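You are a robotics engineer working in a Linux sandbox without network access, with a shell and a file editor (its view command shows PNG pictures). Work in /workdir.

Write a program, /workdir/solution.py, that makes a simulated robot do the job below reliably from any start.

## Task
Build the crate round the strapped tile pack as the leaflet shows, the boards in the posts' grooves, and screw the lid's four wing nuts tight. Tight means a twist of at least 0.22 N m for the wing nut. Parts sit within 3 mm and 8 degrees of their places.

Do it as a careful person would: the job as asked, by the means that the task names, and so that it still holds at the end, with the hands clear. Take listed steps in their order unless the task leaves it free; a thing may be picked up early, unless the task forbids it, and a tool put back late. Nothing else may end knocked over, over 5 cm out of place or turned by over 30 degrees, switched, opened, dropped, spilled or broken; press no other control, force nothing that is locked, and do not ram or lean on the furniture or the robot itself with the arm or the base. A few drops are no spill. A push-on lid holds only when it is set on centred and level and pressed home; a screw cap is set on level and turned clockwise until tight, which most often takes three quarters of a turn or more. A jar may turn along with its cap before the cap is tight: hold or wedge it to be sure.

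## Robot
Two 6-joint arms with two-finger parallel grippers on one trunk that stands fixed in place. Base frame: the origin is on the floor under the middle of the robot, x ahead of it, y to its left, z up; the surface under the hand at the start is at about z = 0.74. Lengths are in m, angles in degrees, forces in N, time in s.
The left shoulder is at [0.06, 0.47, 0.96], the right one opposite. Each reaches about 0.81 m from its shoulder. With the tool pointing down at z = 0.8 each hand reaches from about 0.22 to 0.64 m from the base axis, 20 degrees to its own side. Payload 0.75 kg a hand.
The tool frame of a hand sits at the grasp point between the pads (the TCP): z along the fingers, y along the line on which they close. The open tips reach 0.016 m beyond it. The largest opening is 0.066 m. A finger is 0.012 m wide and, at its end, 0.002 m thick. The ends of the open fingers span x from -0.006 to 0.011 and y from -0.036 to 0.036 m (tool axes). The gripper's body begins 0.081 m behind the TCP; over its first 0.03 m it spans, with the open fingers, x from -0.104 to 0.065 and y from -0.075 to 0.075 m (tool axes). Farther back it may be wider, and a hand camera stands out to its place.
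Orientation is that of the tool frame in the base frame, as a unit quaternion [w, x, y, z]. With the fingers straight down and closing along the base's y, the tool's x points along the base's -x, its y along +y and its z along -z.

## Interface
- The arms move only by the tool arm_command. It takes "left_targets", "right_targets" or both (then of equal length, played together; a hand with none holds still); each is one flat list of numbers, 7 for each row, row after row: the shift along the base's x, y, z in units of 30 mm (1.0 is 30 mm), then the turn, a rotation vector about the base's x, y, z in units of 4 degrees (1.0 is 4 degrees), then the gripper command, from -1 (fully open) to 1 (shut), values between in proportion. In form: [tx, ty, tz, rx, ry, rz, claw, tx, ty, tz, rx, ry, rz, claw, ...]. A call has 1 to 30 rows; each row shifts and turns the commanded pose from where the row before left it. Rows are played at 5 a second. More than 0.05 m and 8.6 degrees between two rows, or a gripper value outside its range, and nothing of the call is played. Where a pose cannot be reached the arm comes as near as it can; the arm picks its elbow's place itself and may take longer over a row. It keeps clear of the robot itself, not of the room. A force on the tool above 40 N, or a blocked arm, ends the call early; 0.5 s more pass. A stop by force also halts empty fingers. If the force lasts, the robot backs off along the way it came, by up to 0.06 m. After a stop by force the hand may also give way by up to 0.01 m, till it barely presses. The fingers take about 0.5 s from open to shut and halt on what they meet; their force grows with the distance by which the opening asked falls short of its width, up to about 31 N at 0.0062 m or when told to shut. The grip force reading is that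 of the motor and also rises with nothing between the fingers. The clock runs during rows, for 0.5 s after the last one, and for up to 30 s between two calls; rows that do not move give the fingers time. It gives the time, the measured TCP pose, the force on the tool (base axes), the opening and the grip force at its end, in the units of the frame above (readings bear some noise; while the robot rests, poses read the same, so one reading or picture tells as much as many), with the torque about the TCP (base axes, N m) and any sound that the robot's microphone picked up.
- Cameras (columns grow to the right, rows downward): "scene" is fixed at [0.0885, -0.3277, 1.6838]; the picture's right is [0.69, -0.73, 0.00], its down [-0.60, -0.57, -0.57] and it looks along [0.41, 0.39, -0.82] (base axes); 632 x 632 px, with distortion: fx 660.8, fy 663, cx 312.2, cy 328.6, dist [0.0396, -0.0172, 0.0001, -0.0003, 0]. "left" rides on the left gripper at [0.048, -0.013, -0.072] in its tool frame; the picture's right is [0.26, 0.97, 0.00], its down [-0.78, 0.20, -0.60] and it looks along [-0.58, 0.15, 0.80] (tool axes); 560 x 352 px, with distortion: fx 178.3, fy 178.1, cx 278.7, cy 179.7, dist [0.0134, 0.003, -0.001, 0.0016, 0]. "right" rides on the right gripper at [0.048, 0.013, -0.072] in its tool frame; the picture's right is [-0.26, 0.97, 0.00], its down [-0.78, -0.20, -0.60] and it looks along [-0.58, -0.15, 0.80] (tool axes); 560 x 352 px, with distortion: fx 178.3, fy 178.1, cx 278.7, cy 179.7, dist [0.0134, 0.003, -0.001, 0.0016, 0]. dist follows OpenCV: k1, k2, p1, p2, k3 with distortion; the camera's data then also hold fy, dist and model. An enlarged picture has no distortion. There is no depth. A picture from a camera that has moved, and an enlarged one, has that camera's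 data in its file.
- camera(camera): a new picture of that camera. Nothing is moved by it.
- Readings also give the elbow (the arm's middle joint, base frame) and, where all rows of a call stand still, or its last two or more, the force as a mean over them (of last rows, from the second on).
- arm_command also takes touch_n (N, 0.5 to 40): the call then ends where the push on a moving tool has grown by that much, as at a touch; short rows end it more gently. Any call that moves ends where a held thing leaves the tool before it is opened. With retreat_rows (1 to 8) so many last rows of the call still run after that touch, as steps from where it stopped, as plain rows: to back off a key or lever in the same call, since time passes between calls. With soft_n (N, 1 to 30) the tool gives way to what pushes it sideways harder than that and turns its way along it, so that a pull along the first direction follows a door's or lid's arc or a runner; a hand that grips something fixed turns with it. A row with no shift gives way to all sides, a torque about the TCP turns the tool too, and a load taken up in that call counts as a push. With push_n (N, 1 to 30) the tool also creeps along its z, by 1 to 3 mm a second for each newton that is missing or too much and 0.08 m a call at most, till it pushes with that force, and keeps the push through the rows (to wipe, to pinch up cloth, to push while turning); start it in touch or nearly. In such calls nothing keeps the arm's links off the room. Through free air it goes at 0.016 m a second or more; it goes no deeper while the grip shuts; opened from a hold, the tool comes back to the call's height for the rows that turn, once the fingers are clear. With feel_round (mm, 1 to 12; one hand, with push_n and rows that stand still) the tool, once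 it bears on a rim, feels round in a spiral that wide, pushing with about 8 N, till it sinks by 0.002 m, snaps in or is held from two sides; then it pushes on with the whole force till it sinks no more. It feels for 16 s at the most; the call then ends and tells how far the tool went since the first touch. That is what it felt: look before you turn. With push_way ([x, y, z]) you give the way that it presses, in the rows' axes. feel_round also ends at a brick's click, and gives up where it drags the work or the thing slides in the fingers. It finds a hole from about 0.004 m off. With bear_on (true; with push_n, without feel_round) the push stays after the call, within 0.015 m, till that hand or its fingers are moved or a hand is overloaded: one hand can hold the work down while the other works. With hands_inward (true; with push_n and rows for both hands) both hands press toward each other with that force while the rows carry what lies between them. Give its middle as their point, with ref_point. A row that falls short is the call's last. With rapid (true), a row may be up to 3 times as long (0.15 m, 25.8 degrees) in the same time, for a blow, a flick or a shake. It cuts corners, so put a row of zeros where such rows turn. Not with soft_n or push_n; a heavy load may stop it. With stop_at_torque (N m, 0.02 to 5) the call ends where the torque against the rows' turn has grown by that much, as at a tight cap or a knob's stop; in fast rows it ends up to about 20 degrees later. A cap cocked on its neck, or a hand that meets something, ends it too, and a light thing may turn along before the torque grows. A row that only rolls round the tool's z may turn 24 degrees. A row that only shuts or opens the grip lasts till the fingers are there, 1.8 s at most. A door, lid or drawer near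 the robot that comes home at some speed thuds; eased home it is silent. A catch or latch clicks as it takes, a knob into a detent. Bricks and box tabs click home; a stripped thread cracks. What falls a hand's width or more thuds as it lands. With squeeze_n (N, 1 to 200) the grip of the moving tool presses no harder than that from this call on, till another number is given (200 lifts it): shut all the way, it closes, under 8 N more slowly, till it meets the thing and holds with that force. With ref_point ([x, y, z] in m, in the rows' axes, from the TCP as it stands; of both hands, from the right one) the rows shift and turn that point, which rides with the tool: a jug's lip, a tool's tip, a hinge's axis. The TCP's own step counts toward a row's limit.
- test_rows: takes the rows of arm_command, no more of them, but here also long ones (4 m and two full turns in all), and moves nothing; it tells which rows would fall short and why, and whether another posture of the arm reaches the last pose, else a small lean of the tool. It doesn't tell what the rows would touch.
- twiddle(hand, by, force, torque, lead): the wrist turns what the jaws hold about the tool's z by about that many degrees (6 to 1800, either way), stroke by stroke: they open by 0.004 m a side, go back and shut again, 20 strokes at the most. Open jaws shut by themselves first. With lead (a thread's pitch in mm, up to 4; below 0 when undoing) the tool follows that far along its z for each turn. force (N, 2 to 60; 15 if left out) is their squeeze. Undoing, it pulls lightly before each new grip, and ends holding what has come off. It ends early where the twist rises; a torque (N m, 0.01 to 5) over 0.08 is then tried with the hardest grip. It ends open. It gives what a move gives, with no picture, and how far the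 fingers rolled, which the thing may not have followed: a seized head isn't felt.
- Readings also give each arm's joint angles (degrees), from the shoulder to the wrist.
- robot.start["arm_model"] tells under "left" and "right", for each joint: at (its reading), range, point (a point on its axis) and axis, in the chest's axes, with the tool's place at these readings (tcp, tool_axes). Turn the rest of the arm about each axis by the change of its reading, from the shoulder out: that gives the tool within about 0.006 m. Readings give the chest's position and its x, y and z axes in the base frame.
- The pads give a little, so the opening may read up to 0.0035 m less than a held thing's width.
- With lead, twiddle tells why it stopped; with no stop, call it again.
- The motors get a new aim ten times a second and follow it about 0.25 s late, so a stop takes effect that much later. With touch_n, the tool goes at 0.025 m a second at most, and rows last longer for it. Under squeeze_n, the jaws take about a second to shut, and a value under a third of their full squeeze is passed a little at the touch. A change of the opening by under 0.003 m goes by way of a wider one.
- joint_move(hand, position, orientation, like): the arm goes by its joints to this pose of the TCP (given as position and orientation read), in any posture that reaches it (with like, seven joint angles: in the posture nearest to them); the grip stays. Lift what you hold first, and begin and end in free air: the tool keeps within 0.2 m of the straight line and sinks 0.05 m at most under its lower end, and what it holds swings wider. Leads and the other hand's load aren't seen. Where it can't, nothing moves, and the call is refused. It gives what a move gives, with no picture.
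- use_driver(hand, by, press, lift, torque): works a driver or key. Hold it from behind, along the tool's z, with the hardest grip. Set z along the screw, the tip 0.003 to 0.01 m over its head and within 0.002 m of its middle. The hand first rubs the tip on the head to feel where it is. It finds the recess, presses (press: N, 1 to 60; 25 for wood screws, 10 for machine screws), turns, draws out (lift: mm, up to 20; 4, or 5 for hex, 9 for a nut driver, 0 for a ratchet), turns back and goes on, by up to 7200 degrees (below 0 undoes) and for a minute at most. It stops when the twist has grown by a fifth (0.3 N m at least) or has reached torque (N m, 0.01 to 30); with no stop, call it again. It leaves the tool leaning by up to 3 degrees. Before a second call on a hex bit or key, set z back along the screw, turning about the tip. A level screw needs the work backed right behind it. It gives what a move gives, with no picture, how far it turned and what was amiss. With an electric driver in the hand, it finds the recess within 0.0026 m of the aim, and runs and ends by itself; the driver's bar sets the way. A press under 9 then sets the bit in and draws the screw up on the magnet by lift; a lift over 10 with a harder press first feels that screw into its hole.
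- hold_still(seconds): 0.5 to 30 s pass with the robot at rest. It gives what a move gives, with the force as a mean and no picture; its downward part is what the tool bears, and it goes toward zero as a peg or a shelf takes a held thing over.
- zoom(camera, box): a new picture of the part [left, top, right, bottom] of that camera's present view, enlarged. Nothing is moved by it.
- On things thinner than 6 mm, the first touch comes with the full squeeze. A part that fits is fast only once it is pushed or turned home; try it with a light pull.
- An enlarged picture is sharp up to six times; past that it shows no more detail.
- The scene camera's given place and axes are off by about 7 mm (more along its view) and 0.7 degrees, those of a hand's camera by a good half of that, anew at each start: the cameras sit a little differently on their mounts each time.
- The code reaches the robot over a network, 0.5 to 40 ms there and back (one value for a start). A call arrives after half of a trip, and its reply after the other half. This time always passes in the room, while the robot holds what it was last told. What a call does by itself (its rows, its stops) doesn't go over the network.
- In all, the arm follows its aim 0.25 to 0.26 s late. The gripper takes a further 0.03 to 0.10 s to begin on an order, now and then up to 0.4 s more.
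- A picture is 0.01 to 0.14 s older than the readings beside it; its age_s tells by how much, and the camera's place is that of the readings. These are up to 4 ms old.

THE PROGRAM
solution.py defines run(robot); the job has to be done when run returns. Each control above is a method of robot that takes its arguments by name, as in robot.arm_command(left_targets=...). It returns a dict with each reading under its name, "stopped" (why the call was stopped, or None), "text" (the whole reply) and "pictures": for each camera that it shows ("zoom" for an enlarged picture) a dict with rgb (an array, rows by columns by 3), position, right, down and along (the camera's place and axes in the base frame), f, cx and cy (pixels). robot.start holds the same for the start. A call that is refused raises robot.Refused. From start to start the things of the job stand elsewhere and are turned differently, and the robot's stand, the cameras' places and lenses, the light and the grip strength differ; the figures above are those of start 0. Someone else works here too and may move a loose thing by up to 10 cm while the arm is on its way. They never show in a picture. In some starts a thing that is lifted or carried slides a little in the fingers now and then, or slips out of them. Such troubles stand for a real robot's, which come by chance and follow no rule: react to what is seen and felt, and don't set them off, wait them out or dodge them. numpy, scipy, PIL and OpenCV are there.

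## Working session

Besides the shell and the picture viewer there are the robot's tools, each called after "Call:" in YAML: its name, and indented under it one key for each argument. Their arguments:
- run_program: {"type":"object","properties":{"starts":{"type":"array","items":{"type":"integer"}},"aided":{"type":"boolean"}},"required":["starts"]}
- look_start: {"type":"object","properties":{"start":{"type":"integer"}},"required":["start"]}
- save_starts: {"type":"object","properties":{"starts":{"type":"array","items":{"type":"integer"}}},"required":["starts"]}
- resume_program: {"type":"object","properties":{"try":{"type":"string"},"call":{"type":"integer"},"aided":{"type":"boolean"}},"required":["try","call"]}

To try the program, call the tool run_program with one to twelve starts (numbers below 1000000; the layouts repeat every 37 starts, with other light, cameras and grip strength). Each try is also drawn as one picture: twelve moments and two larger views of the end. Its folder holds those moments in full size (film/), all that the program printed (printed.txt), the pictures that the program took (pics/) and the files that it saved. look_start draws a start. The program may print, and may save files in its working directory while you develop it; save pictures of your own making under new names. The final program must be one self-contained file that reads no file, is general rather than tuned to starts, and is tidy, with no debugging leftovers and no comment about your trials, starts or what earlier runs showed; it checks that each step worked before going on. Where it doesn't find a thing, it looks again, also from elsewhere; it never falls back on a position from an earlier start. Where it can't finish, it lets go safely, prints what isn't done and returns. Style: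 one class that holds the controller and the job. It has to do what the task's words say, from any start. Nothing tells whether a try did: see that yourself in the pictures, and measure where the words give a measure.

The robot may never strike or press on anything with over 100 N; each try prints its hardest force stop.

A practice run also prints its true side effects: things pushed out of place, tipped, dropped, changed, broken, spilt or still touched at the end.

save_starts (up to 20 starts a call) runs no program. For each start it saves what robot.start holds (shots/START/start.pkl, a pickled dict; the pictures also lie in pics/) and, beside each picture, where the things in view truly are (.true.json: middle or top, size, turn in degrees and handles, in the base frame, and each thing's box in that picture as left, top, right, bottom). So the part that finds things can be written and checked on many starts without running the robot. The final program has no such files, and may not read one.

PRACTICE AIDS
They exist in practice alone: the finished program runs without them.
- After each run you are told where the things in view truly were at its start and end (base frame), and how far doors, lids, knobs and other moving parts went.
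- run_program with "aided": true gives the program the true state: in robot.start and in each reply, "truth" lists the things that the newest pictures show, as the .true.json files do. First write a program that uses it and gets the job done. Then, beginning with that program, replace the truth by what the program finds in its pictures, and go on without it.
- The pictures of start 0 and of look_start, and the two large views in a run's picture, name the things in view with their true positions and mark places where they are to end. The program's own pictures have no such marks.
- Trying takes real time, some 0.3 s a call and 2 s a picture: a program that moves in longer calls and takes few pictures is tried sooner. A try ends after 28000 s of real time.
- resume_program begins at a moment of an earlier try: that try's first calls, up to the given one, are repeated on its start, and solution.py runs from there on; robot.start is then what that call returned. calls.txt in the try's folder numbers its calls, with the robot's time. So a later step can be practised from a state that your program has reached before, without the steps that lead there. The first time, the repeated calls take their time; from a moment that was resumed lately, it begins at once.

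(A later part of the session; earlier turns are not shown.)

```bash
cd /workdir; cat src/e_control.py
```

```text
# ---------------------------------------------------------------- the controller and the job

class CrateBuilder:
    """Controls the two arms and builds the crate. Poses are true ones in the base frame, unless named as read.

    A step that goes wrong raises RuntimeError; the job then looks again and takes the step anew.
    """

    def __init__(self, robot):
        self.robot = robot
        self.arms = []
        for hand in HANDS:
            read = reading_pose(robot.start, hand)
            mount = inverse(read) @ picture_pose(robot.start["pictures"][hand])
            self.arms.append(Record(hand=hand, side=np.sign(SHOULDER[hand][1]), stand=pose(SHOULDER[hand]),
                                    offsets=np.zeros(6), stated_mount=mount, mount=mount, aim=read, aim_known=False,
                                    trim=np.zeros(6), claw=-1.0, held=None, grip=None, hold=None))
        self.arms[0].other, self.arms[1].other = self.arms[::-1]
        self.lenses = robot.start["pictures"]
        self.sightings = []
        self.base = Record(kind="base", shape=BASE, T=None)
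        self.front = None
        self.lost = None
        self.seated = []
        self.loose = []
        self.fixtures = [Record(shape=PLATE, T=pose())]
        self.note(robot.start)

    # ------------------------------------------------------------ readings and plain motion

    def note(self, reply):
        """Takes in the readings of a reply."""
        for arm in self.arms:
            arm.read = reading_joints(reply, arm.hand)
            arm.gap = reply[arm.hand + "_finger_gap"]
            arm.twist = -self.tool(arm)[:3, 2] @ reply[arm.hand + "_ft_torque"]
        return reply

    @staticmethod
    def joints(arm):
        return arm.read + arm.offsets

    def tool(self, arm):
        return tool_at(arm.stand, self.joints(arm))

    def send(self, moves, turn_limit=8.4 * DEG, **options):
        """Plays lists of aims, in read poses, for one or both arms, and returns why the robot stopped, if it did."""
        arms = [arm for arm, _ in moves]
        last, steps = [arm.aim for arm in arms], []
        for k in range(max(len(aims) for _, aims in moves)):
            goals = [aims[min(k, len(aims) - 1)] for _, aims in moves]
            distance, angle = np.max([apart(a, b) for a, b in zip(last, goals)], axis=0)
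            parts = int(max(distance / 0.049, angle / turn_limit)) + 1
            steps += [[between(a, b, (i + 1) / parts) for a, b in zip(last, goals)] for i in range(parts)]
            last = goals
        for first in range(0, len(steps), 30):
            targets = {arm.hand + "_targets": [] for arm in arms}
            for step in steps[first:first + 30]:
                for arm, T in zip(arms, step):
                    turn = rotation_vector(T[:3, :3] @ arm.aim[:3, :3].T)
                    targets[arm.hand + "_targets"] += np.r_[(T - arm.aim)[:3, 3] / 0.03, turn / (4 * DEG), arm.claw].tolist()
                    arm.aim = T
            stopped = self.note(self.robot.arm_command(**targets, **options))["stopped"]
            if stopped:
                self.trace("stopped", stopped)
                for arm in arms:
                    arm.aim, arm.aim_known = self.aim_for(arm, self.joints(arm), 0), False
                return stopped
        return None

    @staticmethod
    def aim_for(arm, q, ways):
        """The aim that brings the joints to q when each comes there the given way."""
        sag, play = sag_and_play(q)
        return tool_at(pose(SHOULDER[arm.hand]), q - arm.offsets + arm.trim + sag + ways * play)

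    def renew_aim(self, arm):
        """Sets the robot's aim outright, in free air, so that it is known again."""
        aim = self.aim_for(arm, self.joints(arm), 0)
        turn = rotation_vector(aim[:3, :3])
        half = np.linalg.norm(turn) / 2
        self.note(self.robot.joint_move(hand=arm.hand, position=aim[:3, 3].tolist(),
                                        orientation=np.r_[np.cos(half), unit(turn) * np.sin(half)].tolist(),
                                        like=np.insert(arm.read * JOINT_SIGNS[arm.hand] / DEG, 2, 0).tolist()))
        arm.aim, arm.aim_known = aim, True

    def follow(self, *paths, learn=0.5, **options):
        """Moves arms along paths of joint angles, with the aim led ahead against friction."""
        moves = []
        for arm, path in paths:
            path = np.vstack([self.joints(arm), path])
            steps = np.diff(path, axis=0)
            ways = np.sign(steps) * (np.abs(steps).sum(0) > 0.05 * DEG)
            for k in range(1, len(ways)):
                ways[k] = np.where(ways[k] == 0, ways[k - 1], ways[k])
            moves.append((arm, [self.aim_for(arm, q, way) for q, way in zip(path, np.vstack([ways[:1], ways]))]))
        stopped = self.send(moves, **options)
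        for arm, path in paths:
            if not stopped and arm.aim_known:
                arm.trim += learn * np.clip(path[-1] - self.joints(arm), -2 * DEG, 2 * DEG)
        return stopped

    def straight_path(self, arm, goal, step=0.025, start=None):
        start = self.tool(arm) if start is None else start
        distance, angle = apart(start, goal)
        count = int(np.ceil(max(distance / step, angle / (6.5 * DEG), 1e-3)))
        return [joints_for(arm.stand, between(start, goal, (k + 1) / count)) for k in range(count)]

    @staticmethod
    def joint_path(arm, start, goal, step):
        poses = [tool_at(arm.stand, q) for q in np.linspace(start, goal, 9)]
        distance, angle = np.max([apart(a, b) for a, b in zip(poses, poses[1:])], axis=0) * 8
        return list(np.linspace(start, goal, int(np.ceil(max(distance, angle * 0.32, abs(goal - start)[2] * 0.25) / step)) + 1)[1:])

    def slide(self, arm, goal, step=0.004, learn=0.0):
        """Moves the tool straight to a near goal; returns how far above it the tool has stayed."""
        self.follow((arm, self.straight_path(arm, goal, step)), learn=learn)
        return (self.tool(arm) - goal)[2, 3]

    def come_over(self, arm, goal, points=((0, 0, 0),), tolerance=0.6 * MM, tries=10):
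        """Comes down on the goal in free air, again and again, until the tool's points are on their plumb lines.

        Each time every joint first backs off through its play, so that it answers to a small correction.
        """
        distance, angle = apart(self.tool(arm), goal)
        if distance > 0.015 or angle > 2 * DEG:
            self.slide(arm, raised(goal, 0.009), 0.012, 0.8)
        for attempt in range(tries):
            stop = raised(goal, 0.003 * (attempt == 0 and distance > 0.008))
            q = joints_for(arm.stand, stop)
            way = q - joints_for(arm.stand, raised(stop, 0.005))
            ways = np.where(np.abs(way) > 0.02 * DEG, np.sign(way), 1)
            way = ways * np.maximum(np.abs(way), 0.12 * DEG)
            cycle = ((1, -1), (1.6, -1.1), (1.6, -1.1), (1.6, 0.8), (0.8, 1), (0, 1))
            if self.send([(arm, [self.aim_for(arm, q - back * way, lead * ways) for back, lead in cycle])]):
                if not burdened(arm):
                    raise RuntimeError("the %s arm met something" % arm.hand)
                self.renew_aim(arm)
                continue
            arm.trim += np.clip(q - self.joints(arm), -2 * DEG, 2 * DEG) * max(0.35, 1 / (1 + attempt))
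            errors, allowed = apply(goal, points) - apply(self.tool(arm), points), tolerance * (1 + attempt / tries)
            self.trace("over", errors, pose_change(inverse(goal) @ self.tool(arm))[3:])
            if np.hypot(*errors.T[:2]).max() < allowed and np.abs(errors[:, 2]).max() < 1.5 * MM + allowed:
                return

    def set_gap(self, arm, gap, **options):
        arm.claw = claw_for(gap)
        self.send([(arm, [arm.aim])], **options)

    def roll(self, arm, angle, step=8 * DEG, **options):
        """Turns the tool about its own axis; returns why the robot stopped, if it did."""
        angles = np.linspace(0, angle, int(abs(angle) / step) + 2)[1:]
        return self.send([(arm, [arm.aim @ pose(R=turn_z(a)) for a in angles])], 23 * DEG, **options)

    # ------------------------------------------------------------ moving among the things on the table

    def things(self, *left_out):
        """All that is known to stand on the table, but for the given things and those in a hand."""
        built = [Record(shape=part.shape, T=self.base.T @ part.seat) for part in self.seated]
        base = [] if self.base.T is None else [self.base]
        return without(base + built + self.fixtures + self.loose, *left_out, *(arm.held for arm in self.arms))

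    @staticmethod
    def reach(arm, T):
        q = joints_for(arm.stand, T)
        return q if within_reach(q) else None

    @staticmethod
    def load_points(arm):
        return None if arm.held is None else apply(arm.grip, arm.held.shape.points)

    def lifted(self, arm, q, height):
        """Joint angles that have the tool that much higher: straight up while that is in reach, then by the shoulder."""
        T = tool_at(arm.stand, q)
        for straight in np.linspace(height, 0, 7):
            higher = self.reach(arm, raised(T, straight)) if straight else q.copy()
            if higher is not None:
                higher[1] -= (height - straight) / max(np.hypot(*(T - arm.stand)[:2, 3]), 0.2)
                return higher

    def rise(self, arm):
        """Goes straight up until the hand and its load are well above all that stands near."""
        points = arm_points(arm.stand, self.joints(arm), arm.gap, self.load_points(arm))
        height = rise_to_clear(height_map(self.things(), WIDE), points)
        if height > 0:
            self.follow((arm, [self.lifted(arm, self.joints(arm), h) for h in np.linspace(0, height + 0.004, int(height / 0.012) + 3)[1:]]),
                        learn=0)

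    def route(self, arm, end, heights):
        """Joint angles by way of which the arm gets past the other arm and over the things, and down to the end; or None."""
        start, load = self.joints(arm), self.load_points(arm)
        others = arm_balls(arm.other.stand, self.joints(arm.other))
        ends = [(q, arm_points(arm.stand, q, arm.gap, load)) for q in (start, end)]
        near = apart(tool_at(arm.stand, start), tool_at(arm.stand, end))[0] < 0.06
        for level in [0] * int(near) + list(np.arange(0.86, 1.1, 0.03)):
            rises = [max(0, level - points[:, 2].min(), rise_to_clear(heights, points)) for _, points in ends]
            high = [self.lifted(arm, q, rise) for (q, _), rise in zip(ends, rises)]
            across = self.joint_path(arm, *high, 0.014)
            if (all(rise_to_clear(heights, arm_points(arm.stand, q, arm.gap, load)) < 4 * MM for q in across)
                    and all(room_between(arm_balls(arm.stand, q), others) > 0.01 for q in [*across, end])):
                return [start, *high, *(self.lifted(arm, end, h) for h in np.arange(rises[1] - 0.04, 0.01, -0.04)), end]
        return None

    def travel(self, arm, goal, other_yields=True):
        """Takes the tool to a goal in free air. A heavy load can set off the force stop, so with one it goes on, more slowly."""
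        for step in (0.018, 0.014, 0.01, 0.01, 0.01) if burdened(arm) else (0.028 if arm.held else 0.04,):
            self.rise(arm)
            if not arm.aim_known:
                self.renew_aim(arm)
            end, heights = joints_for(arm.stand, goal), height_map(self.things(), WIDE)
            corners = self.route(arm, end, heights)
            if corners is None and other_yields:
                self.park(arm.other)
                corners = self.route(arm, end, heights)
            if corners is None:
                raise RuntimeError("no free way for the %s arm" % arm.hand)
            legs = [self.joint_path(arm, a, b, step) for a, b in zip(corners, corners[1:])]
            path = [q for leg in legs if leg for q in leg + leg[-1:]]
            if not path or not self.follow((arm, path)):
                return
        raise RuntimeError("the %s arm was stopped on its way" % arm.hand)

    @staticmethod
    def parking_pose(arm):
        return pointing([0.3, 0.5 * arm.side, 1.08], 7 * DEG * arm.side, 0)

    def parked(self, arm):
        return apart(self.tool(arm), self.parking_pose(arm))[0] < 0.05

    def park(self, arm):
        if not self.parked(arm):
            self.travel(arm, self.parking_pose(arm))
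```

```bash
cd /workdir; cat src/f_look.py
```

```text
    # ------------------------------------------------------------ cameras and calibration

    def camera(self, arm):
        return self.tool(arm) @ arm.mount

    def screens(self):
        """The grippers, which hide parts of every picture."""
        return [Record(shape=gripper_shape(round(arm.gap / MM)), T=self.tool(arm)) for arm in self.arms]

    def snap(self, arm, points, margin=0.01, most=4.0, doubt=None):
        """A picture that covers the points, enlarged up to so many times, from an arm's camera or else the scene camera."""
        name = arm.hand if arm else "scene"
        lens = self.lenses[name]
        camera = self.camera(arm) if arm else picture_pose(lens)
        size, local = np.array(lens["rgb"].shape[1::-1]), apply(inverse(camera), points)
        depth = np.maximum(local[:, 2:], 0.02)
        low = np.clip(((local[:, :2] - margin) / depth).min(0) * lens["f"] + [lens["cx"], lens["cy"]], 0, size)
        high = np.clip(((local[:, :2] + margin) / depth).max(0) * lens["f"] + [lens["cx"], lens["cy"]], 0, size)
        half = size * np.clip(((high - low) / size).max(), 1 / most, 1) / 2
        middle = np.clip((low + high) / 2, half, size - half)
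        box = [int(v) for v in np.round(np.r_[middle - half, middle + half])]
        return make_view(self.robot.zoom(camera=name, box=box)["pictures"]["zoom"], camera, self.screens(), doubt)

    @staticmethod
    def viewpoint(arm, eye, target, roll=0.0, off_axis=12 * DEG):
        """Tool pose that has the camera at the eye and the target in the part of its picture above the fingers."""
        way = unit(np.asarray(target, float) - eye)
        outward = np.asarray(eye)[:2] - arm.stand[:2, 3]
        level = turn_z(np.arctan2(outward[1], outward[0]) + np.pi / 2)[:, 0]
        side = unit(level - way * (level @ way))
        R = np.array([np.cross(side, way), side, way]).T @ turn_z(roll) @ turn_y(off_axis)
        return pose(eye - R @ arm.mount[:3, 3], R)

    def look_down(self, arm, place, radius, height=0.38, swing=0.0):
        """A picture of a round patch of the table, from as nearly above it as the arm reaches, or from one side."""
        target = np.r_[place[:2], TABLE + 0.03]
        outward = unit((target - arm.stand[:3, 3]) * [1, 1, 0])
        for back in np.arange(0, 0.6, 0.02):
            eye = target + UP * height - back * outward + swing * np.cross(UP, outward)
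            goal = self.viewpoint(arm, eye, target, off_axis=9 * DEG)
            q = self.reach(arm, goal)
            if q is not None and q[2] > 42 * DEG and abs(goal[1, 3]) < 0.56:
                self.travel(arm, goal)
                return self.snap(arm, target + radius * np.array([turn_z(k * np.pi / 4)[0] for k in range(8)]), 0)
        return None

    def scan_for_base(self):
        """Finds the base roughly, with the scene camera or else with those of the hands."""
        area, kind = np.array([[0.2, -0.35], [0.8, 0.35]]), KINDS["base"]
        views = (self.look_down(arm, (x, y), 0.24, 0.42) for x in (0.48, 0.36, 0.6) for y in (0.04, -0.08, 0.16) for arm in self.arms)
        for view in filter(None, itertools.chain([self.snap(None, box_corners((0.17, -0.3, TABLE), (0.75, 0.3, 0.8)))], views)):
            for fit in find_parts(view, kind, 1, area, slack=5):
                if fit.score > kind.least:
                    self.base.T = levelled(fit.T)
                    return
        raise RuntimeError("the crate's base is not to be seen")

    def sight_base(self, arm, margin):
        """Finds the base in a picture of the hand's camera and keeps the sighting for the calibration."""
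        view = self.snap(arm, apply(self.base.T, BASE.corners), margin, 6)
        radius = int(view.focal * 1.5 * margin / np.linalg.norm((view.camera - self.base.T)[:3, 3])) + 5
        fits = [fit_shape([view], BASE, T, spread_of(20, 20, 6, 6), (9, 5, 2.5, 1.2, 0.6))
                for T in slid_poses(view, BASE, self.base.T, radius)]
        best = max(fits, key=lambda fit: fit.score, default=None)
        self.trace("sight", view, best)
        if best is None or best.score < 0.48 or best.count < 300:
            return False
        doubt = np.linalg.inv(best.information) * 4 + np.diag(spread_of(0.2, 0.2, 0.04, 0.04)) ** 2
        self.sightings.append(Record(arm=arm, read=arm.read, M=inverse(view.camera) @ best.T,
                                     weight=np.linalg.cholesky(np.linalg.inv(doubt)).T))
        return True

    def calibrate(self):
        """Fits each arm's joint offsets, camera mount and stand, and the base's place, to the sightings of the base.

        Returns how far each sighting is from agreeing, in its own standard deviations.
        """
        middle = pose(BASE.centre)
        own_spread = np.r_[np.full(6, 2.5 * DEG), spread_of(3, 6, 0.35, 0.35), spread_of(3, 2, 0.35, 0.01)]
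        spread = np.r_[own_spread, own_spread, 0.05, 0.05, 0.2]

        def settings(x, arm):
            own = x[:18] if arm is self.arms[0] else x[18:36]
            return own[:6], arm.stated_mount @ small_pose(own[6:12]), pose(SHOULDER[arm.hand]) @ small_pose(own[12:])

        def base_at(x):
            return self.base.T @ pose([*x[36:38], 0], turn_z(x[38]))

        def misfit(x):
            errors, T = [], base_at(x) @ middle
            for sighting in self.sightings:
                offsets, mount, stand = settings(x, sighting.arm)
                seen = tool_at(stand, sighting.read + offsets) @ mount @ sighting.M @ middle
                errors.append(sighting.weight @ pose_change(inverse(seen) @ T))
            return np.array(errors)

        x = np.zeros(len(spread))
        for round_ in range(6):
            errors = misfit(x)
            trust = 1 / np.sqrt(1 + (errors ** 2).sum(1, keepdims=True) / 30) if round_ > 1 else 1
            J = np.array([((misfit(x + step) - errors) * trust).ravel() for step in np.eye(len(x)) * 1e-6]).T / 1e-6
            x -= np.linalg.solve(J.T @ J + np.diag(spread ** -2), J.T @ (errors * trust).ravel() + x / spread ** 2)
        errors = np.linalg.norm(misfit(x), axis=1)
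        for arm in self.arms:
            arm.offsets, arm.mount, arm.stand = settings(x, arm)
        self.base.T = base_at(x)
        return errors

    def learn_arms(self):
        """Looks at the base from many postures of each arm, to learn where its camera and fingers truly are."""
        postures = [(0, 0.36, 1.17, 0), (-22, 0.3, 1.22, 35), (-20, 0.45, 1.1, 75), (0, 0.24, 1.08, 30), (22, 0.32, 1.2, -20),
                    (18, 0.44, 1.09, -70), (0, 0.41, 1.21, -45), (0, 0.46, 1.08, 5), (-28, 0.38, 1.08, -15), (26, 0.38, 1.07, 40)]
        self.sightings = []
        for arm in self.arms:
            found = 0
            for swing, radius, height, roll in postures:
                way = self.base.T[:2, 3] - arm.stand[:2, 3]
                eye = np.r_[arm.stand[:2, 3] + radius * turn_z(arm.side * swing * DEG)[:2, :2] @ unit(way), height]
                goal = self.viewpoint(arm, eye, self.base.T[:3, 3] + 0.05 * UP, arm.side * roll * DEG, 18 * DEG)
                if self.reach(arm, goal) is not None:
                    self.travel(arm, goal)
                    if self.sight_base(arm, 0.05 if found < 2 else 0.02):
                        found += 1
                        errors = self.calibrate()
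            self.park(arm)
            self.trace("calibrated", arm, found, errors)
            if found < 5 or np.sort(errors)[-2] > 8:
                raise RuntimeError("the %s arm's sightings of the base do not agree" % arm.hand)

    # ------------------------------------------------------------ finding the parts

    def missing(self, name):
        return KINDS[name].number - sum(part.kind == name for part in self.loose + self.seated)

    def all_found(self):
        return not any(map(self.missing, HOLDS))

    def take_stock(self, arm, place, radius=0.15, height=0.38, swing=0.0):
        """Looks at a patch of the table, and adds the missing parts that an enlarged picture bears out."""
        view = None if self.all_found() else self.look_down(arm, place, radius, height, swing)
        for name in filter(self.missing, HOLDS if view else ()):
            kind = KINDS[name]
            guesses = find_parts(view, kind, self.missing(name) + 1, WORK_AREA, self.things())
            for guess in itertools.takewhile(lambda _: self.missing(name), guesses):
                close, others = self.snap(arm, apply(guess.T, kind.shape.corners), 0.01, 6), self.things() + without(guesses, guess)
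                fit = closest_fit(close, kind, guess.T, others, (2, 1, 0.5))
                self.trace("stock", name, guess, close, fit, others)
                if fit.score > kind.least and fit.weakest > 0.18 and fit.count > 0.2 * len(kind.shape.points):
                    self.loose.append(Record(kind=name, shape=fit.shape, T=levelled(fit.T, kind.foot), score=fit.score))
                    if kind.foot:
                        self.fixtures.append(Record(shape=RACK, T=levelled(fit.T)))

    def survey(self):
        """Looks the table over, again from other sides while parts are missing."""
        if len(self.fixtures) == 1:
            view = self.snap(None, box_corners((0.55, -0.35, TABLE), (1.0, 0.45, 1.0)))
            leaflets = find_parts(view, KINDS["leaflet"], 1, np.array([[0.45, -0.4], [1.0, 0.45]]), slack=3)
            self.fixtures += [Record(shape=fit.shape, T=levelled(fit.T)) for fit in leaflets]
        places = ((0.54, 0.26), (0.35, 0.24), (0.3, 0.04), (0.5, 0.04), (0.7, 0.2), (0.7, 0.44), (0.5, 0.48), (0.3, 0.44), (0.42, 0.64))
        for (height, swing, shift), arm in itertools.product(((0.38, 0, 0), (0.33, 0.08, 0.07), (0.33, -0.08, -0.07)), self.arms):
            for x, y in places:
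                self.take_stock(arm, (x, (y + shift) * arm.side), 0.15, height, swing)
            self.park(arm)
        if not self.all_found():
            raise RuntimeError("not all parts are to be seen: " + ", ".join(filter(self.missing, HOLDS)))

    def find_front(self):
        """Finds the table's front edge: the first long straight edge between the parts and the robot."""
        view = self.look_down(self.arms[0], (0.3, 0.0), 0.17)
        self.front = min(apply(thing.T, thing.shape.corners)[:, 0].min() for thing in [self.base, *self.loose])
        strip = from_above(view, view.lab, TABLE, np.array([0.15, -0.1]), 2 * MM, (int((self.front - 0.15) / (2 * MM)), 100))
        edges = np.flatnonzero(np.median(np.linalg.norm(gradients(strip)[0], axis=2), axis=0) > 1.5)
        if len(edges):
            self.front = 0.15 + 2 * MM * edges[-1]
        self.trace("front", self.front)

    def find_crate(self):
        """Finds the crate, as far as it is built, after it has been pushed or moved."""
        kind = make_kind(self.crate_shape(self.seated), 1, 120, 2.5, 0.33, heading=yaw_of(self.base.T))
        place = self.base.T[:2, 3]
        for swing, arm in itertools.product((0, 0.08, -0.08), self.arms[::1 if place[1] > 0 else -1]):
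            view = self.look_down(arm, place, 0.22, 0.45, swing)
            for fit in find_parts(view, kind, 1, place + [[-0.13], [0.13]], slack=2) if view else ():
                self.trace("refit", view, self.base, fit, ())
                if fit.score > kind.least:
                    self.base.T = levelled(fit.T)
                    return
        raise RuntimeError("the crate is not to be seen")

    def search(self):
        """Looks for what was lost round the place where it was last seen, then all over the table."""
        if self.lost is self.base:
            self.find_crate()
        for swing in (0, 0.08, -0.08):
            self.take_stock(self.arms[int(self.lost.T[1, 3] < 0)], self.lost.T[:2, 3], 0.18, 0.38, swing)
        if not self.all_found():
            self.survey()
        self.lost = None

    def trace(self, *what):
        pass
```

```bash
cd /workdir; cat src/g_handle.py
```

```text
    # ------------------------------------------------------------ choosing how to hold a part

    def effort(self, arm, hold, T, above, gap, heights, fall=0.0):
        """How awkward it is to have a part in that hold at T and so far above, and how far short of T the hand has to stop."""
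        q = self.reach(arm, T @ hold.G)
        top = None if q is None else self.reach(arm, raised(T @ hold.G, above))
        if top is None or np.abs(top - q).max() > 50 * DEG:
            return np.inf, 0.0
        short = max(0.0, rise_to_clear(heights, arm_points(arm.stand, q, gap)))
        stretch = max(0.0, 55 * DEG - min(q[2], top[2])) / (15 * DEG)
        if hold.heavy:
            stretch += max(0.0, 70 * DEG - joints_for(arm.stand, raised(T @ hold.G, 0.13))[2]) / (8 * DEG)
        return np.inf if short > fall else hold.cost + short / 0.02 + stretch + (q[3] / (70 * DEG)) ** 2, short

    def take_effort(self, arm, hold, T, heights):
        return self.effort(arm, hold, T, 0.045, hold.opening, heights)[0]

    def ways_to_take(self, part, heights):
        """The arms and holds in which a part can be taken up, the easiest first."""
        holds, alone = HOLDS[part.kind], height_map([part, *self.fixtures], ROOMY)
        if all(self.take_effort(arm, hold, part.T, alone) > 4 for arm, hold in itertools.product(self.arms, holds)):
            holds = holds + [aslant(hold, side * angle) for hold in holds for side in (-1, 1) for angle in (4, 8, 13, 19, 26)]
        return easiest_first(Record(arm=arm, hold=hold, cost=self.take_effort(arm, hold, part.T, heights))
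                             for arm, hold in itertools.product(self.arms, holds))

    def ways_to_seat(self, seats):
        """The arms and holds in which a part can be brought into one of the seats, the easiest first."""
        heights, ways = height_map(self.things(), TIGHT), []
        for seat, arm in itertools.product(seats, self.arms):
            for S, hold in itertools.product(seat.poses, HOLDS[seat.kind]):
                T = self.base.T @ S
                if seat.kind != "nut" or (hold.tilt == 0 and hold.width > 0.03 and joints_for(arm.stand, T @ hold.G)[5] < -115 * DEG):
                    cost, short = self.effort(arm, hold, T, seat.mouth - S[2, 3] + seat.hover, hold.width + RELEASE, heights, seat.fall)
                    ways.append(Record(arm=arm, hold=hold, seat=seat, S=S, cost=cost, short=short))
        return easiest_first(ways)

    def direct_plan(self, parts, puts):
        """A part and a way to seat it that go well together, or None. Parts that stand near the crate are taken first."""
        heights, plans = height_map(self.things(), ROOMY), []
        for part in parts:
            distance = min(np.linalg.norm((part.T - self.base.T)[:2, 3]), 0.25)
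            plans += [Record(part=part, take=take, put=put, cost=take.cost + put.cost + 10 * distance)
                      for take in self.ways_to_take(part, heights) for put in puts
                      if take.arm is put.arm and (take.hold.square or take.hold) is put.hold]
        return next(iter(easiest_first(plans)), None)

    def relay_plan(self, part, takes, puts=(), taken=()):
        """One of the ways to take a part, and a free spot of table from which one of the puts can be made; or None."""
        things = [*self.things(part), *taken]
        heights, room = height_map(things, ROOMY), room_map(things, self.front)
        places = np.array(list(itertools.product(np.arange(self.front, 0.64, 0.025), np.arange(-0.45, 0.5, 0.025),
                                                 np.arange(0, KINDS[part.kind].period, 30 * DEG))))
        rooms = looked_up(room, spread_on_table(places, footprint(part.shape))).min(1)
        costs = 0.04 / (rooms + 1e-6) + 2 * np.linalg.norm(places[:, :2] - self.base.T[:2, 3], axis=1)
        best = Record(cost=np.inf)
        for k in np.argsort(costs):
            if rooms[k] > 0.012 and costs[k] + min([put.cost for put in puts], default=0) < best.cost:
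                T = on_table(*places[k])
                onward = costs[k] + min((put.cost + self.take_effort(put.arm, put.hold, T, heights) for put in puts[:6]), default=0)
                for take in takes[:6]:
                    if onward + take.cost < best.cost:
                        cost = onward + take.cost + self.take_effort(take.arm, take.hold.square or take.hold, T, heights)
                        best = Record(cost=cost, part=part, take=take, T=T) if cost < best.cost else best
        return best if best.cost < np.inf else None

    # ------------------------------------------------------------ taking up and setting down

    def refit(self, arm, part):
        """Corrects the pose of a thing on the table from the hand's picture; forgets a loose part that is no longer there."""
        kind, others = KINDS[part.kind], self.things(part)
        view = self.snap(arm, apply(part.T, part.shape.corners), 0.015, 3)
        fit = closest_fit(view, kind, part.T, others, (5, 2.5, 1.2, 0.6))
        self.trace("refit", view, part, fit, others)
        if fit.score < 0.8 * kind.least or fit.count < 0.1 * len(part.shape.points) or apart(fit.T, part.T)[1] > 30 * DEG:
            self.lose(part, "the %s is not where it was" % part.kind)
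        part.T = levelled(fit.T @ pose(UP * part.shape.high[2]), fit.T[2, 3] - TABLE)

    def lose(self, part, why):
        self.loose, self.seated, self.lost = without(self.loose, part), without(self.seated, part), part
        raise RuntimeError(why)

    def hover(self, arm, part, hold, **options):
        arm.claw = claw_for(hold.opening)
        self.travel(arm, raised(part.T @ hold.G, 0.045), **options)

    def grasp(self, arm, part, hold):
        """Comes down on a part and closes the fingers on it; returns its pose in the tool's axes."""
        depth = part.shape.high[2] - apply(hold.G, PAD)[2] + 0.017
        for _ in range(3):
            self.refit(arm, part)
            miss = apply(inverse(raised(part.T @ hold.G, depth)) @ self.tool(arm), PAD) - PAD
            if np.linalg.norm(miss) < 3 * MM:
                break
            self.come_over(arm, raised(part.T @ hold.G, depth), [PAD], 1.2 * MM)
        self.slide(arm, part.T @ hold.G, 0.006)
        self.trace("grasp", apply(inverse(part.T @ hold.G) @ self.tool(arm), PAD) - PAD)
        grip = inverse(self.tool(arm)) @ part.T
        if hold.square:
            self.set_gap(arm, 0, squeeze_n=200 if hold.heavy else 6)
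            self.trace("shut", arm.gap)
            self.slide(arm, raised(self.tool(arm), 0.022), 0.004)
        self.set_gap(arm, 0, squeeze_n=200)
        self.trace("shut", arm.gap)
        if not gripping(arm, hold):
            self.set_gap(arm, hold.opening)
            self.lose(part, "the fingers did not close on the %s" % part.kind)
        return centred(grip, hold.square or hold)

    def pick(self, arm, part, hold):
        """Takes a loose part up."""
        self.hover(arm, part, hold)
        arm.grip = self.grasp(arm, part, hold)
        arm.held, arm.hold = part, hold.square or hold
        self.slide(arm, raised(self.tool(arm), 0.03), 0.006)
        self.rise(arm)
        self.check_grip(arm)

    def load(self, arm):
        """The held part as a thing to be fitted: it may have slid between the pads, but stays square to them."""
        part, T = arm.held, self.tool(arm) @ centred(arm.grip, arm.hold)
        if not gripping(arm, arm.hold):
            arm.held, part.T = None, T
            self.lose(part, "the %s has slipped out of the fingers" % part.kind)
        across = np.abs(arm.hold.G[:3, 1])
        return Record(shape=part.shape, T=T, spread=np.r_[(2 - 1.7 * across) * MM, (0.15 + 2 * across) * DEG])

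    def check_grip(self, arm):
        """Makes sure that the hand still has its part and finds how far that has sunk or swung; returns the picture."""
        thing, pads = self.load(arm), self.tool(arm) @ pose(PAD)
        view = self.snap(arm, apply(thing.T, thing.shape.corners), 0.015, 3)
        fits = [fit_shape([view], thing.shape, raised(pads @ pose(R=turn_y(swing * DEG)) @ inverse(pads) @ thing.T, -sink * MM),
                          thing.spread, (4, 2, 1, 0.5)) for sink in (0, 6, 12) for swing in (0, -6, 6, -12, 12)]
        fit = max(fits, key=lambda fit: fit.score + 0.06 * (fit is fits[0]))
        self.trace("grip", view, arm, fit)
        if fit.score > 0.3:
            arm.grip = inverse(self.tool(arm)) @ fit.T
        return view

    def set_down(self, arm, T):
        """Stands the held part on the table."""
        part = arm.held
        self.travel(arm, raised(T @ inverse(arm.grip), 0.03))
        self.check_grip(arm)
        self.come_over(arm, raised(T @ inverse(arm.grip), 0.007), apply(arm.grip, FEET[part.kind]), 1.5 * MM)
        self.slide(arm, raised(T @ inverse(arm.grip), -0.002), 0.003)
        part.T = levelled(self.tool(arm) @ arm.grip)
        self.let_go(arm, arm.hold.opening)
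        self.slide(arm, raised(self.tool(arm), 0.04), 0.008)
        self.refit(arm, part)

    def let_go(self, arm, gap):
        self.set_gap(arm, gap)
        arm.held = None

    def relay(self, parts, puts=(), taken=()):
        """Stands one of the parts elsewhere on the table."""
        heights = height_map(self.things(), ROOMY)
        options = [(part, self.ways_to_take(part, heights)) for part in parts]
        for part, takes in sorted((option for option in options if option[1]), key=lambda option: option[1][0].cost):
            plan = self.relay_plan(part, takes, puts, taken)
            if plan:
                self.trace("relay", plan)
                self.pick(plan.take.arm, part, plan.take.hold)
                self.set_down(plan.take.arm, plan.T)
                return part
        raise RuntimeError("there is no way to bring the %s into reach" % parts[0].kind)

    def make_room(self, parts):
        """Stands other parts aside until the fingers can get at one of the given ones."""
        for count, part in itertools.product(range(4), parts):
            near = sorted(without(self.loose, part), key=lambda other: apart(other.T, part.T)[0])[:count]
            if self.ways_to_take(part, height_map(self.things(*near), ROOMY)):
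                while near:
                    near = without(near, self.relay(near, taken=[Record(shape=CRATE, T=part.T)]))
                return

    # ------------------------------------------------------------ bringing a part into its seat

    def watch(self, arm, put, goals):
        """Puts an arm's camera where it sees a seat from the side, clear of the other arm at its goals."""
        heights, lid = height_map(self.things(), WIDE), put.seat.kind == "lid"
        target = apply(self.base.T, [*put.S[:2, 3], put.seat.mouth - 0.055 * lid])
        busy = np.vstack([arm_balls(arm.other.stand, joints_for(arm.other.stand, goal)) for goal in goals])
        for distance, rise, swing in itertools.product((0.27, 0.33, 0.4)[lid:], (20, 28, 38, 48)[not lid:], (100, 85, 115, 130, 70)):
            way = turn_z(swing * DEG * arm.side)[:, 0] * np.cos(rise * DEG) + UP * np.sin(rise * DEG)
            goal = self.viewpoint(arm, target + distance * way, target, off_axis=20 * DEG)
            q = self.reach(arm, goal)
            if (q is not None and room_between(arm_balls(arm.stand, q), busy) > 0.04
                    and rise_to_clear(heights, arm_points(arm.stand, q, arm.gap)) < -0.01):
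                if apart(self.tool(arm), goal)[0] > 0.025:
                    self.travel(arm, goal)
                return
        raise RuntimeError("the %s arm finds no place to watch from" % arm.hand)

    @staticmethod
    def crate_shape(parts):
        """The base with the given seated parts on it."""
        return joined([Record(shape=BASE, T=pose()), *(Record(shape=part.shape, T=part.seat) for part in parts)])

    def neighbours(self, kind, S):
        """The seated parts that a seat depends on: the two posts beside a board, and the lid under a nut."""
        if "board" in kind:
            return [part for part in self.seated if part.kind == "post" and np.hypot(*(part.seat - S)[:2, 3]) < 0.08]
        return [part for part in self.seated if part.kind == "lid" and kind == "nut"]

    def measure(self, put, part, thing=None):
        """Fits the crate and a part to both hands' pictures. The part is held, or else about as the thing says.

        Returns the part's fit and the pose of its seat; that of a board is taken from the grooves of the posts.
        """
        arm, S, near, start = put.arm, put.S, self.neighbours(part.kind, put.S), levelled(self.base.T)
        views = [self.snap(arm, apply(thing.T, part.shape.corners), 0.015, 3) if thing else self.check_grip(arm)]
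        thing = thing or self.load(arm)
        opening = apply(start @ raised(S, put.seat.mouth - S[2, 3]), part.shape.corners * [1, 1, 0])
        whole, own = apply(start, BASE.corners), np.vstack([apply(thing.T, part.shape.corners), opening])
        views += [self.snap(arm.other, whole, 0.01, 6, CAMERA_DOUBT), self.snap(arm.other, own, 0.012, 6, CAMERA_DOUBT)]
        if part.kind == "lid":
            tips = sorted(apply(start, BASE.rods[:, [0, 1, 3]]), key=lambda tip: np.linalg.norm(tip - views[1].camera[:3, 3]))
            views += [self.snap(arm.other, [tip], 0.03, 6, CAMERA_DOUBT) for tip in tips[:2]]
        else:
            views.append(self.snap(arm, whole, 0.0, 3))
        posts = [other for other in self.seated if other.kind == "post" and part.kind in ("lid", "nut")]
        things = [Record(shape=self.crate_shape(posts), T=start, spread=spread_of(3, 1, 0.3, 2)), thing]
        things += [Record(shape=other.shape, T=start @ other.seat, spread=spread_of(2, 1, 0.5, 2)) for other in near]
        others = [Record(shape=other.shape, T=start @ other.seat) for other in without(self.seated, part, *near, *posts)]
        others += self.fixtures + without(self.loose, part)
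        base, fit, *sides = fit_things(views, things, (4, 2, 1, 0.6, 0.4), others)
        self.trace("measure", [base, fit, *sides], things, others, views, arm)
        if base.score < 0.35:
            self.lose(self.base, "the crate is not where it was")
        self.base.T, goal = levelled(base.T @ pose(UP * put.seat.mouth)), base.T @ S
        if len(sides) == 2:
            along = goal[:3, 0]
            first, second = sorted(sides, key=lambda side: side.T[:3, 3] @ along)
            ends = [apply(inverse(goal) @ side.T, np.r_[0.011 * np.round(side.T[:3, :2].T @ along * way), 0.104])
                    for side, way in ((first, 1), (second, -1))]
            x, y, _ = ends[1] - ends[0]
            goal = goal @ pose(np.mean(ends, axis=0) * [1, 1, 0], turn_z(np.arctan2(y, x)))
        return fit, goal

    def jiggle(self, arm, T, radius, twist):
        """Presses the held part toward the pose T while it circles and twists a little, to find its way in."""
        circling = [T @ pose(radius * min(k / 16, 1) * turn_z(k * np.pi / 4)[:, 0], turn_z(twist * np.sin(k * np.pi / 6))) for k in range(1, 25)]
        self.follow((arm, [joints_for(arm.stand, P @ inverse(arm.grip)) for P in [*circling, T]]), learn=0)

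    def approach(self, put):
        """Brings the held part high over its seat, where the other hand watches it."""
        arm, T = put.arm, self.base.T @ put.S @ inverse(put.arm.grip)
        goals = [raised(T, put.seat.mouth - put.S[2, 3] + put.seat.hover), raised(T, put.short)]
        self.watch(arm.other, put, goals + [goals[1] @ pose(R=turn_z(k * np.pi / 4)) for k in range(8) if put.seat.kind == "nut"])
        self.travel(arm, goals[0], other_yields=False)

    def enter(self, put):
        """Lines the held part up with its seat and lets it down until it is guided; returns the pose of the seat."""
        arm, part, entry = put.arm, put.arm.held, put.seat.mouth - put.S[2, 3]
        feet, presses = FEET[part.kind], 0
        for attempt in range(18):
            fit, goal = self.measure(put, part)
            arm.grip = inverse(self.tool(arm)) @ fit.T
            errors = apply(inverse(raised(goal, entry)) @ fit.T, feet) - feet
            self.trace("align", errors)
            if errors[:, 2].max() < -put.seat.bite:
                return goal
            if presses == 2:
                self.slide(arm, raised(self.tool(arm), 0.008 - errors[:, 2].min()), 0.004)
                presses = 0
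            elif presses:
                self.jiggle(arm, raised(goal, entry - 0.006), 2 * MM, 1 * DEG)
                presses = 2
            elif errors[:, 2].max() < 8 * MM and np.hypot(*errors.T[:2]).max() < put.seat.play * (1 + attempt / 8):
                self.slide(arm, raised(goal, entry - 0.006) @ inverse(arm.grip), 0.003)
                presses = 1
            else:
                self.come_over(arm, raised(goal, entry + 0.005) @ inverse(arm.grip), apply(arm.grip, feet), 0.55 * put.seat.play, 7)
        raise RuntimeError("the %s does not go in" % part.kind)

    def let_down(self, put, goal):
        """Lowers the held part, which is guided already, into its seat, lets go and checks that it sits there."""
        arm, part, S = put.arm, put.arm.held, put.S
        end = raised(goal, put.short - 1.5 * MM)
        height = (self.tool(arm) @ arm.grip - end)[2, 3]
        for stop in np.linspace(height, 0, int(height / 0.04) + 2)[1:]:
            short = self.slide(arm, raised(end, stop) @ inverse(arm.grip), 0.006, 0.5 * (stop > 0))
            self.trace("down", (self.tool(arm) @ arm.grip - raised(end, stop))[:3, 3])
        if short > 4 * MM:
            self.jiggle(arm, raised(end, -2 * MM), 1.2 * MM, (3 if part.kind == "post" else 1) * DEG)
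            self.trace("down", (self.tool(arm) @ arm.grip - end)[:3, 3])
        self.let_go(arm, arm.hold.width + RELEASE)
        self.slide(arm, raised(self.tool(arm), put.seat.mouth - S[2, 3] if "board" in part.kind else 0.04), 0.008)
        self.count_seated(part, put)
        fit, goal = self.measure(put, part, Record(shape=part.shape, T=goal, spread=spread_of(1, 2, 1, 1)))
        self.trace("seated", fit, goal)

    def count_seated(self, part, put):
        part.seat, part.place = put.S, put.seat
        self.loose = without(self.loose, part)
        self.seated.append(part)
```

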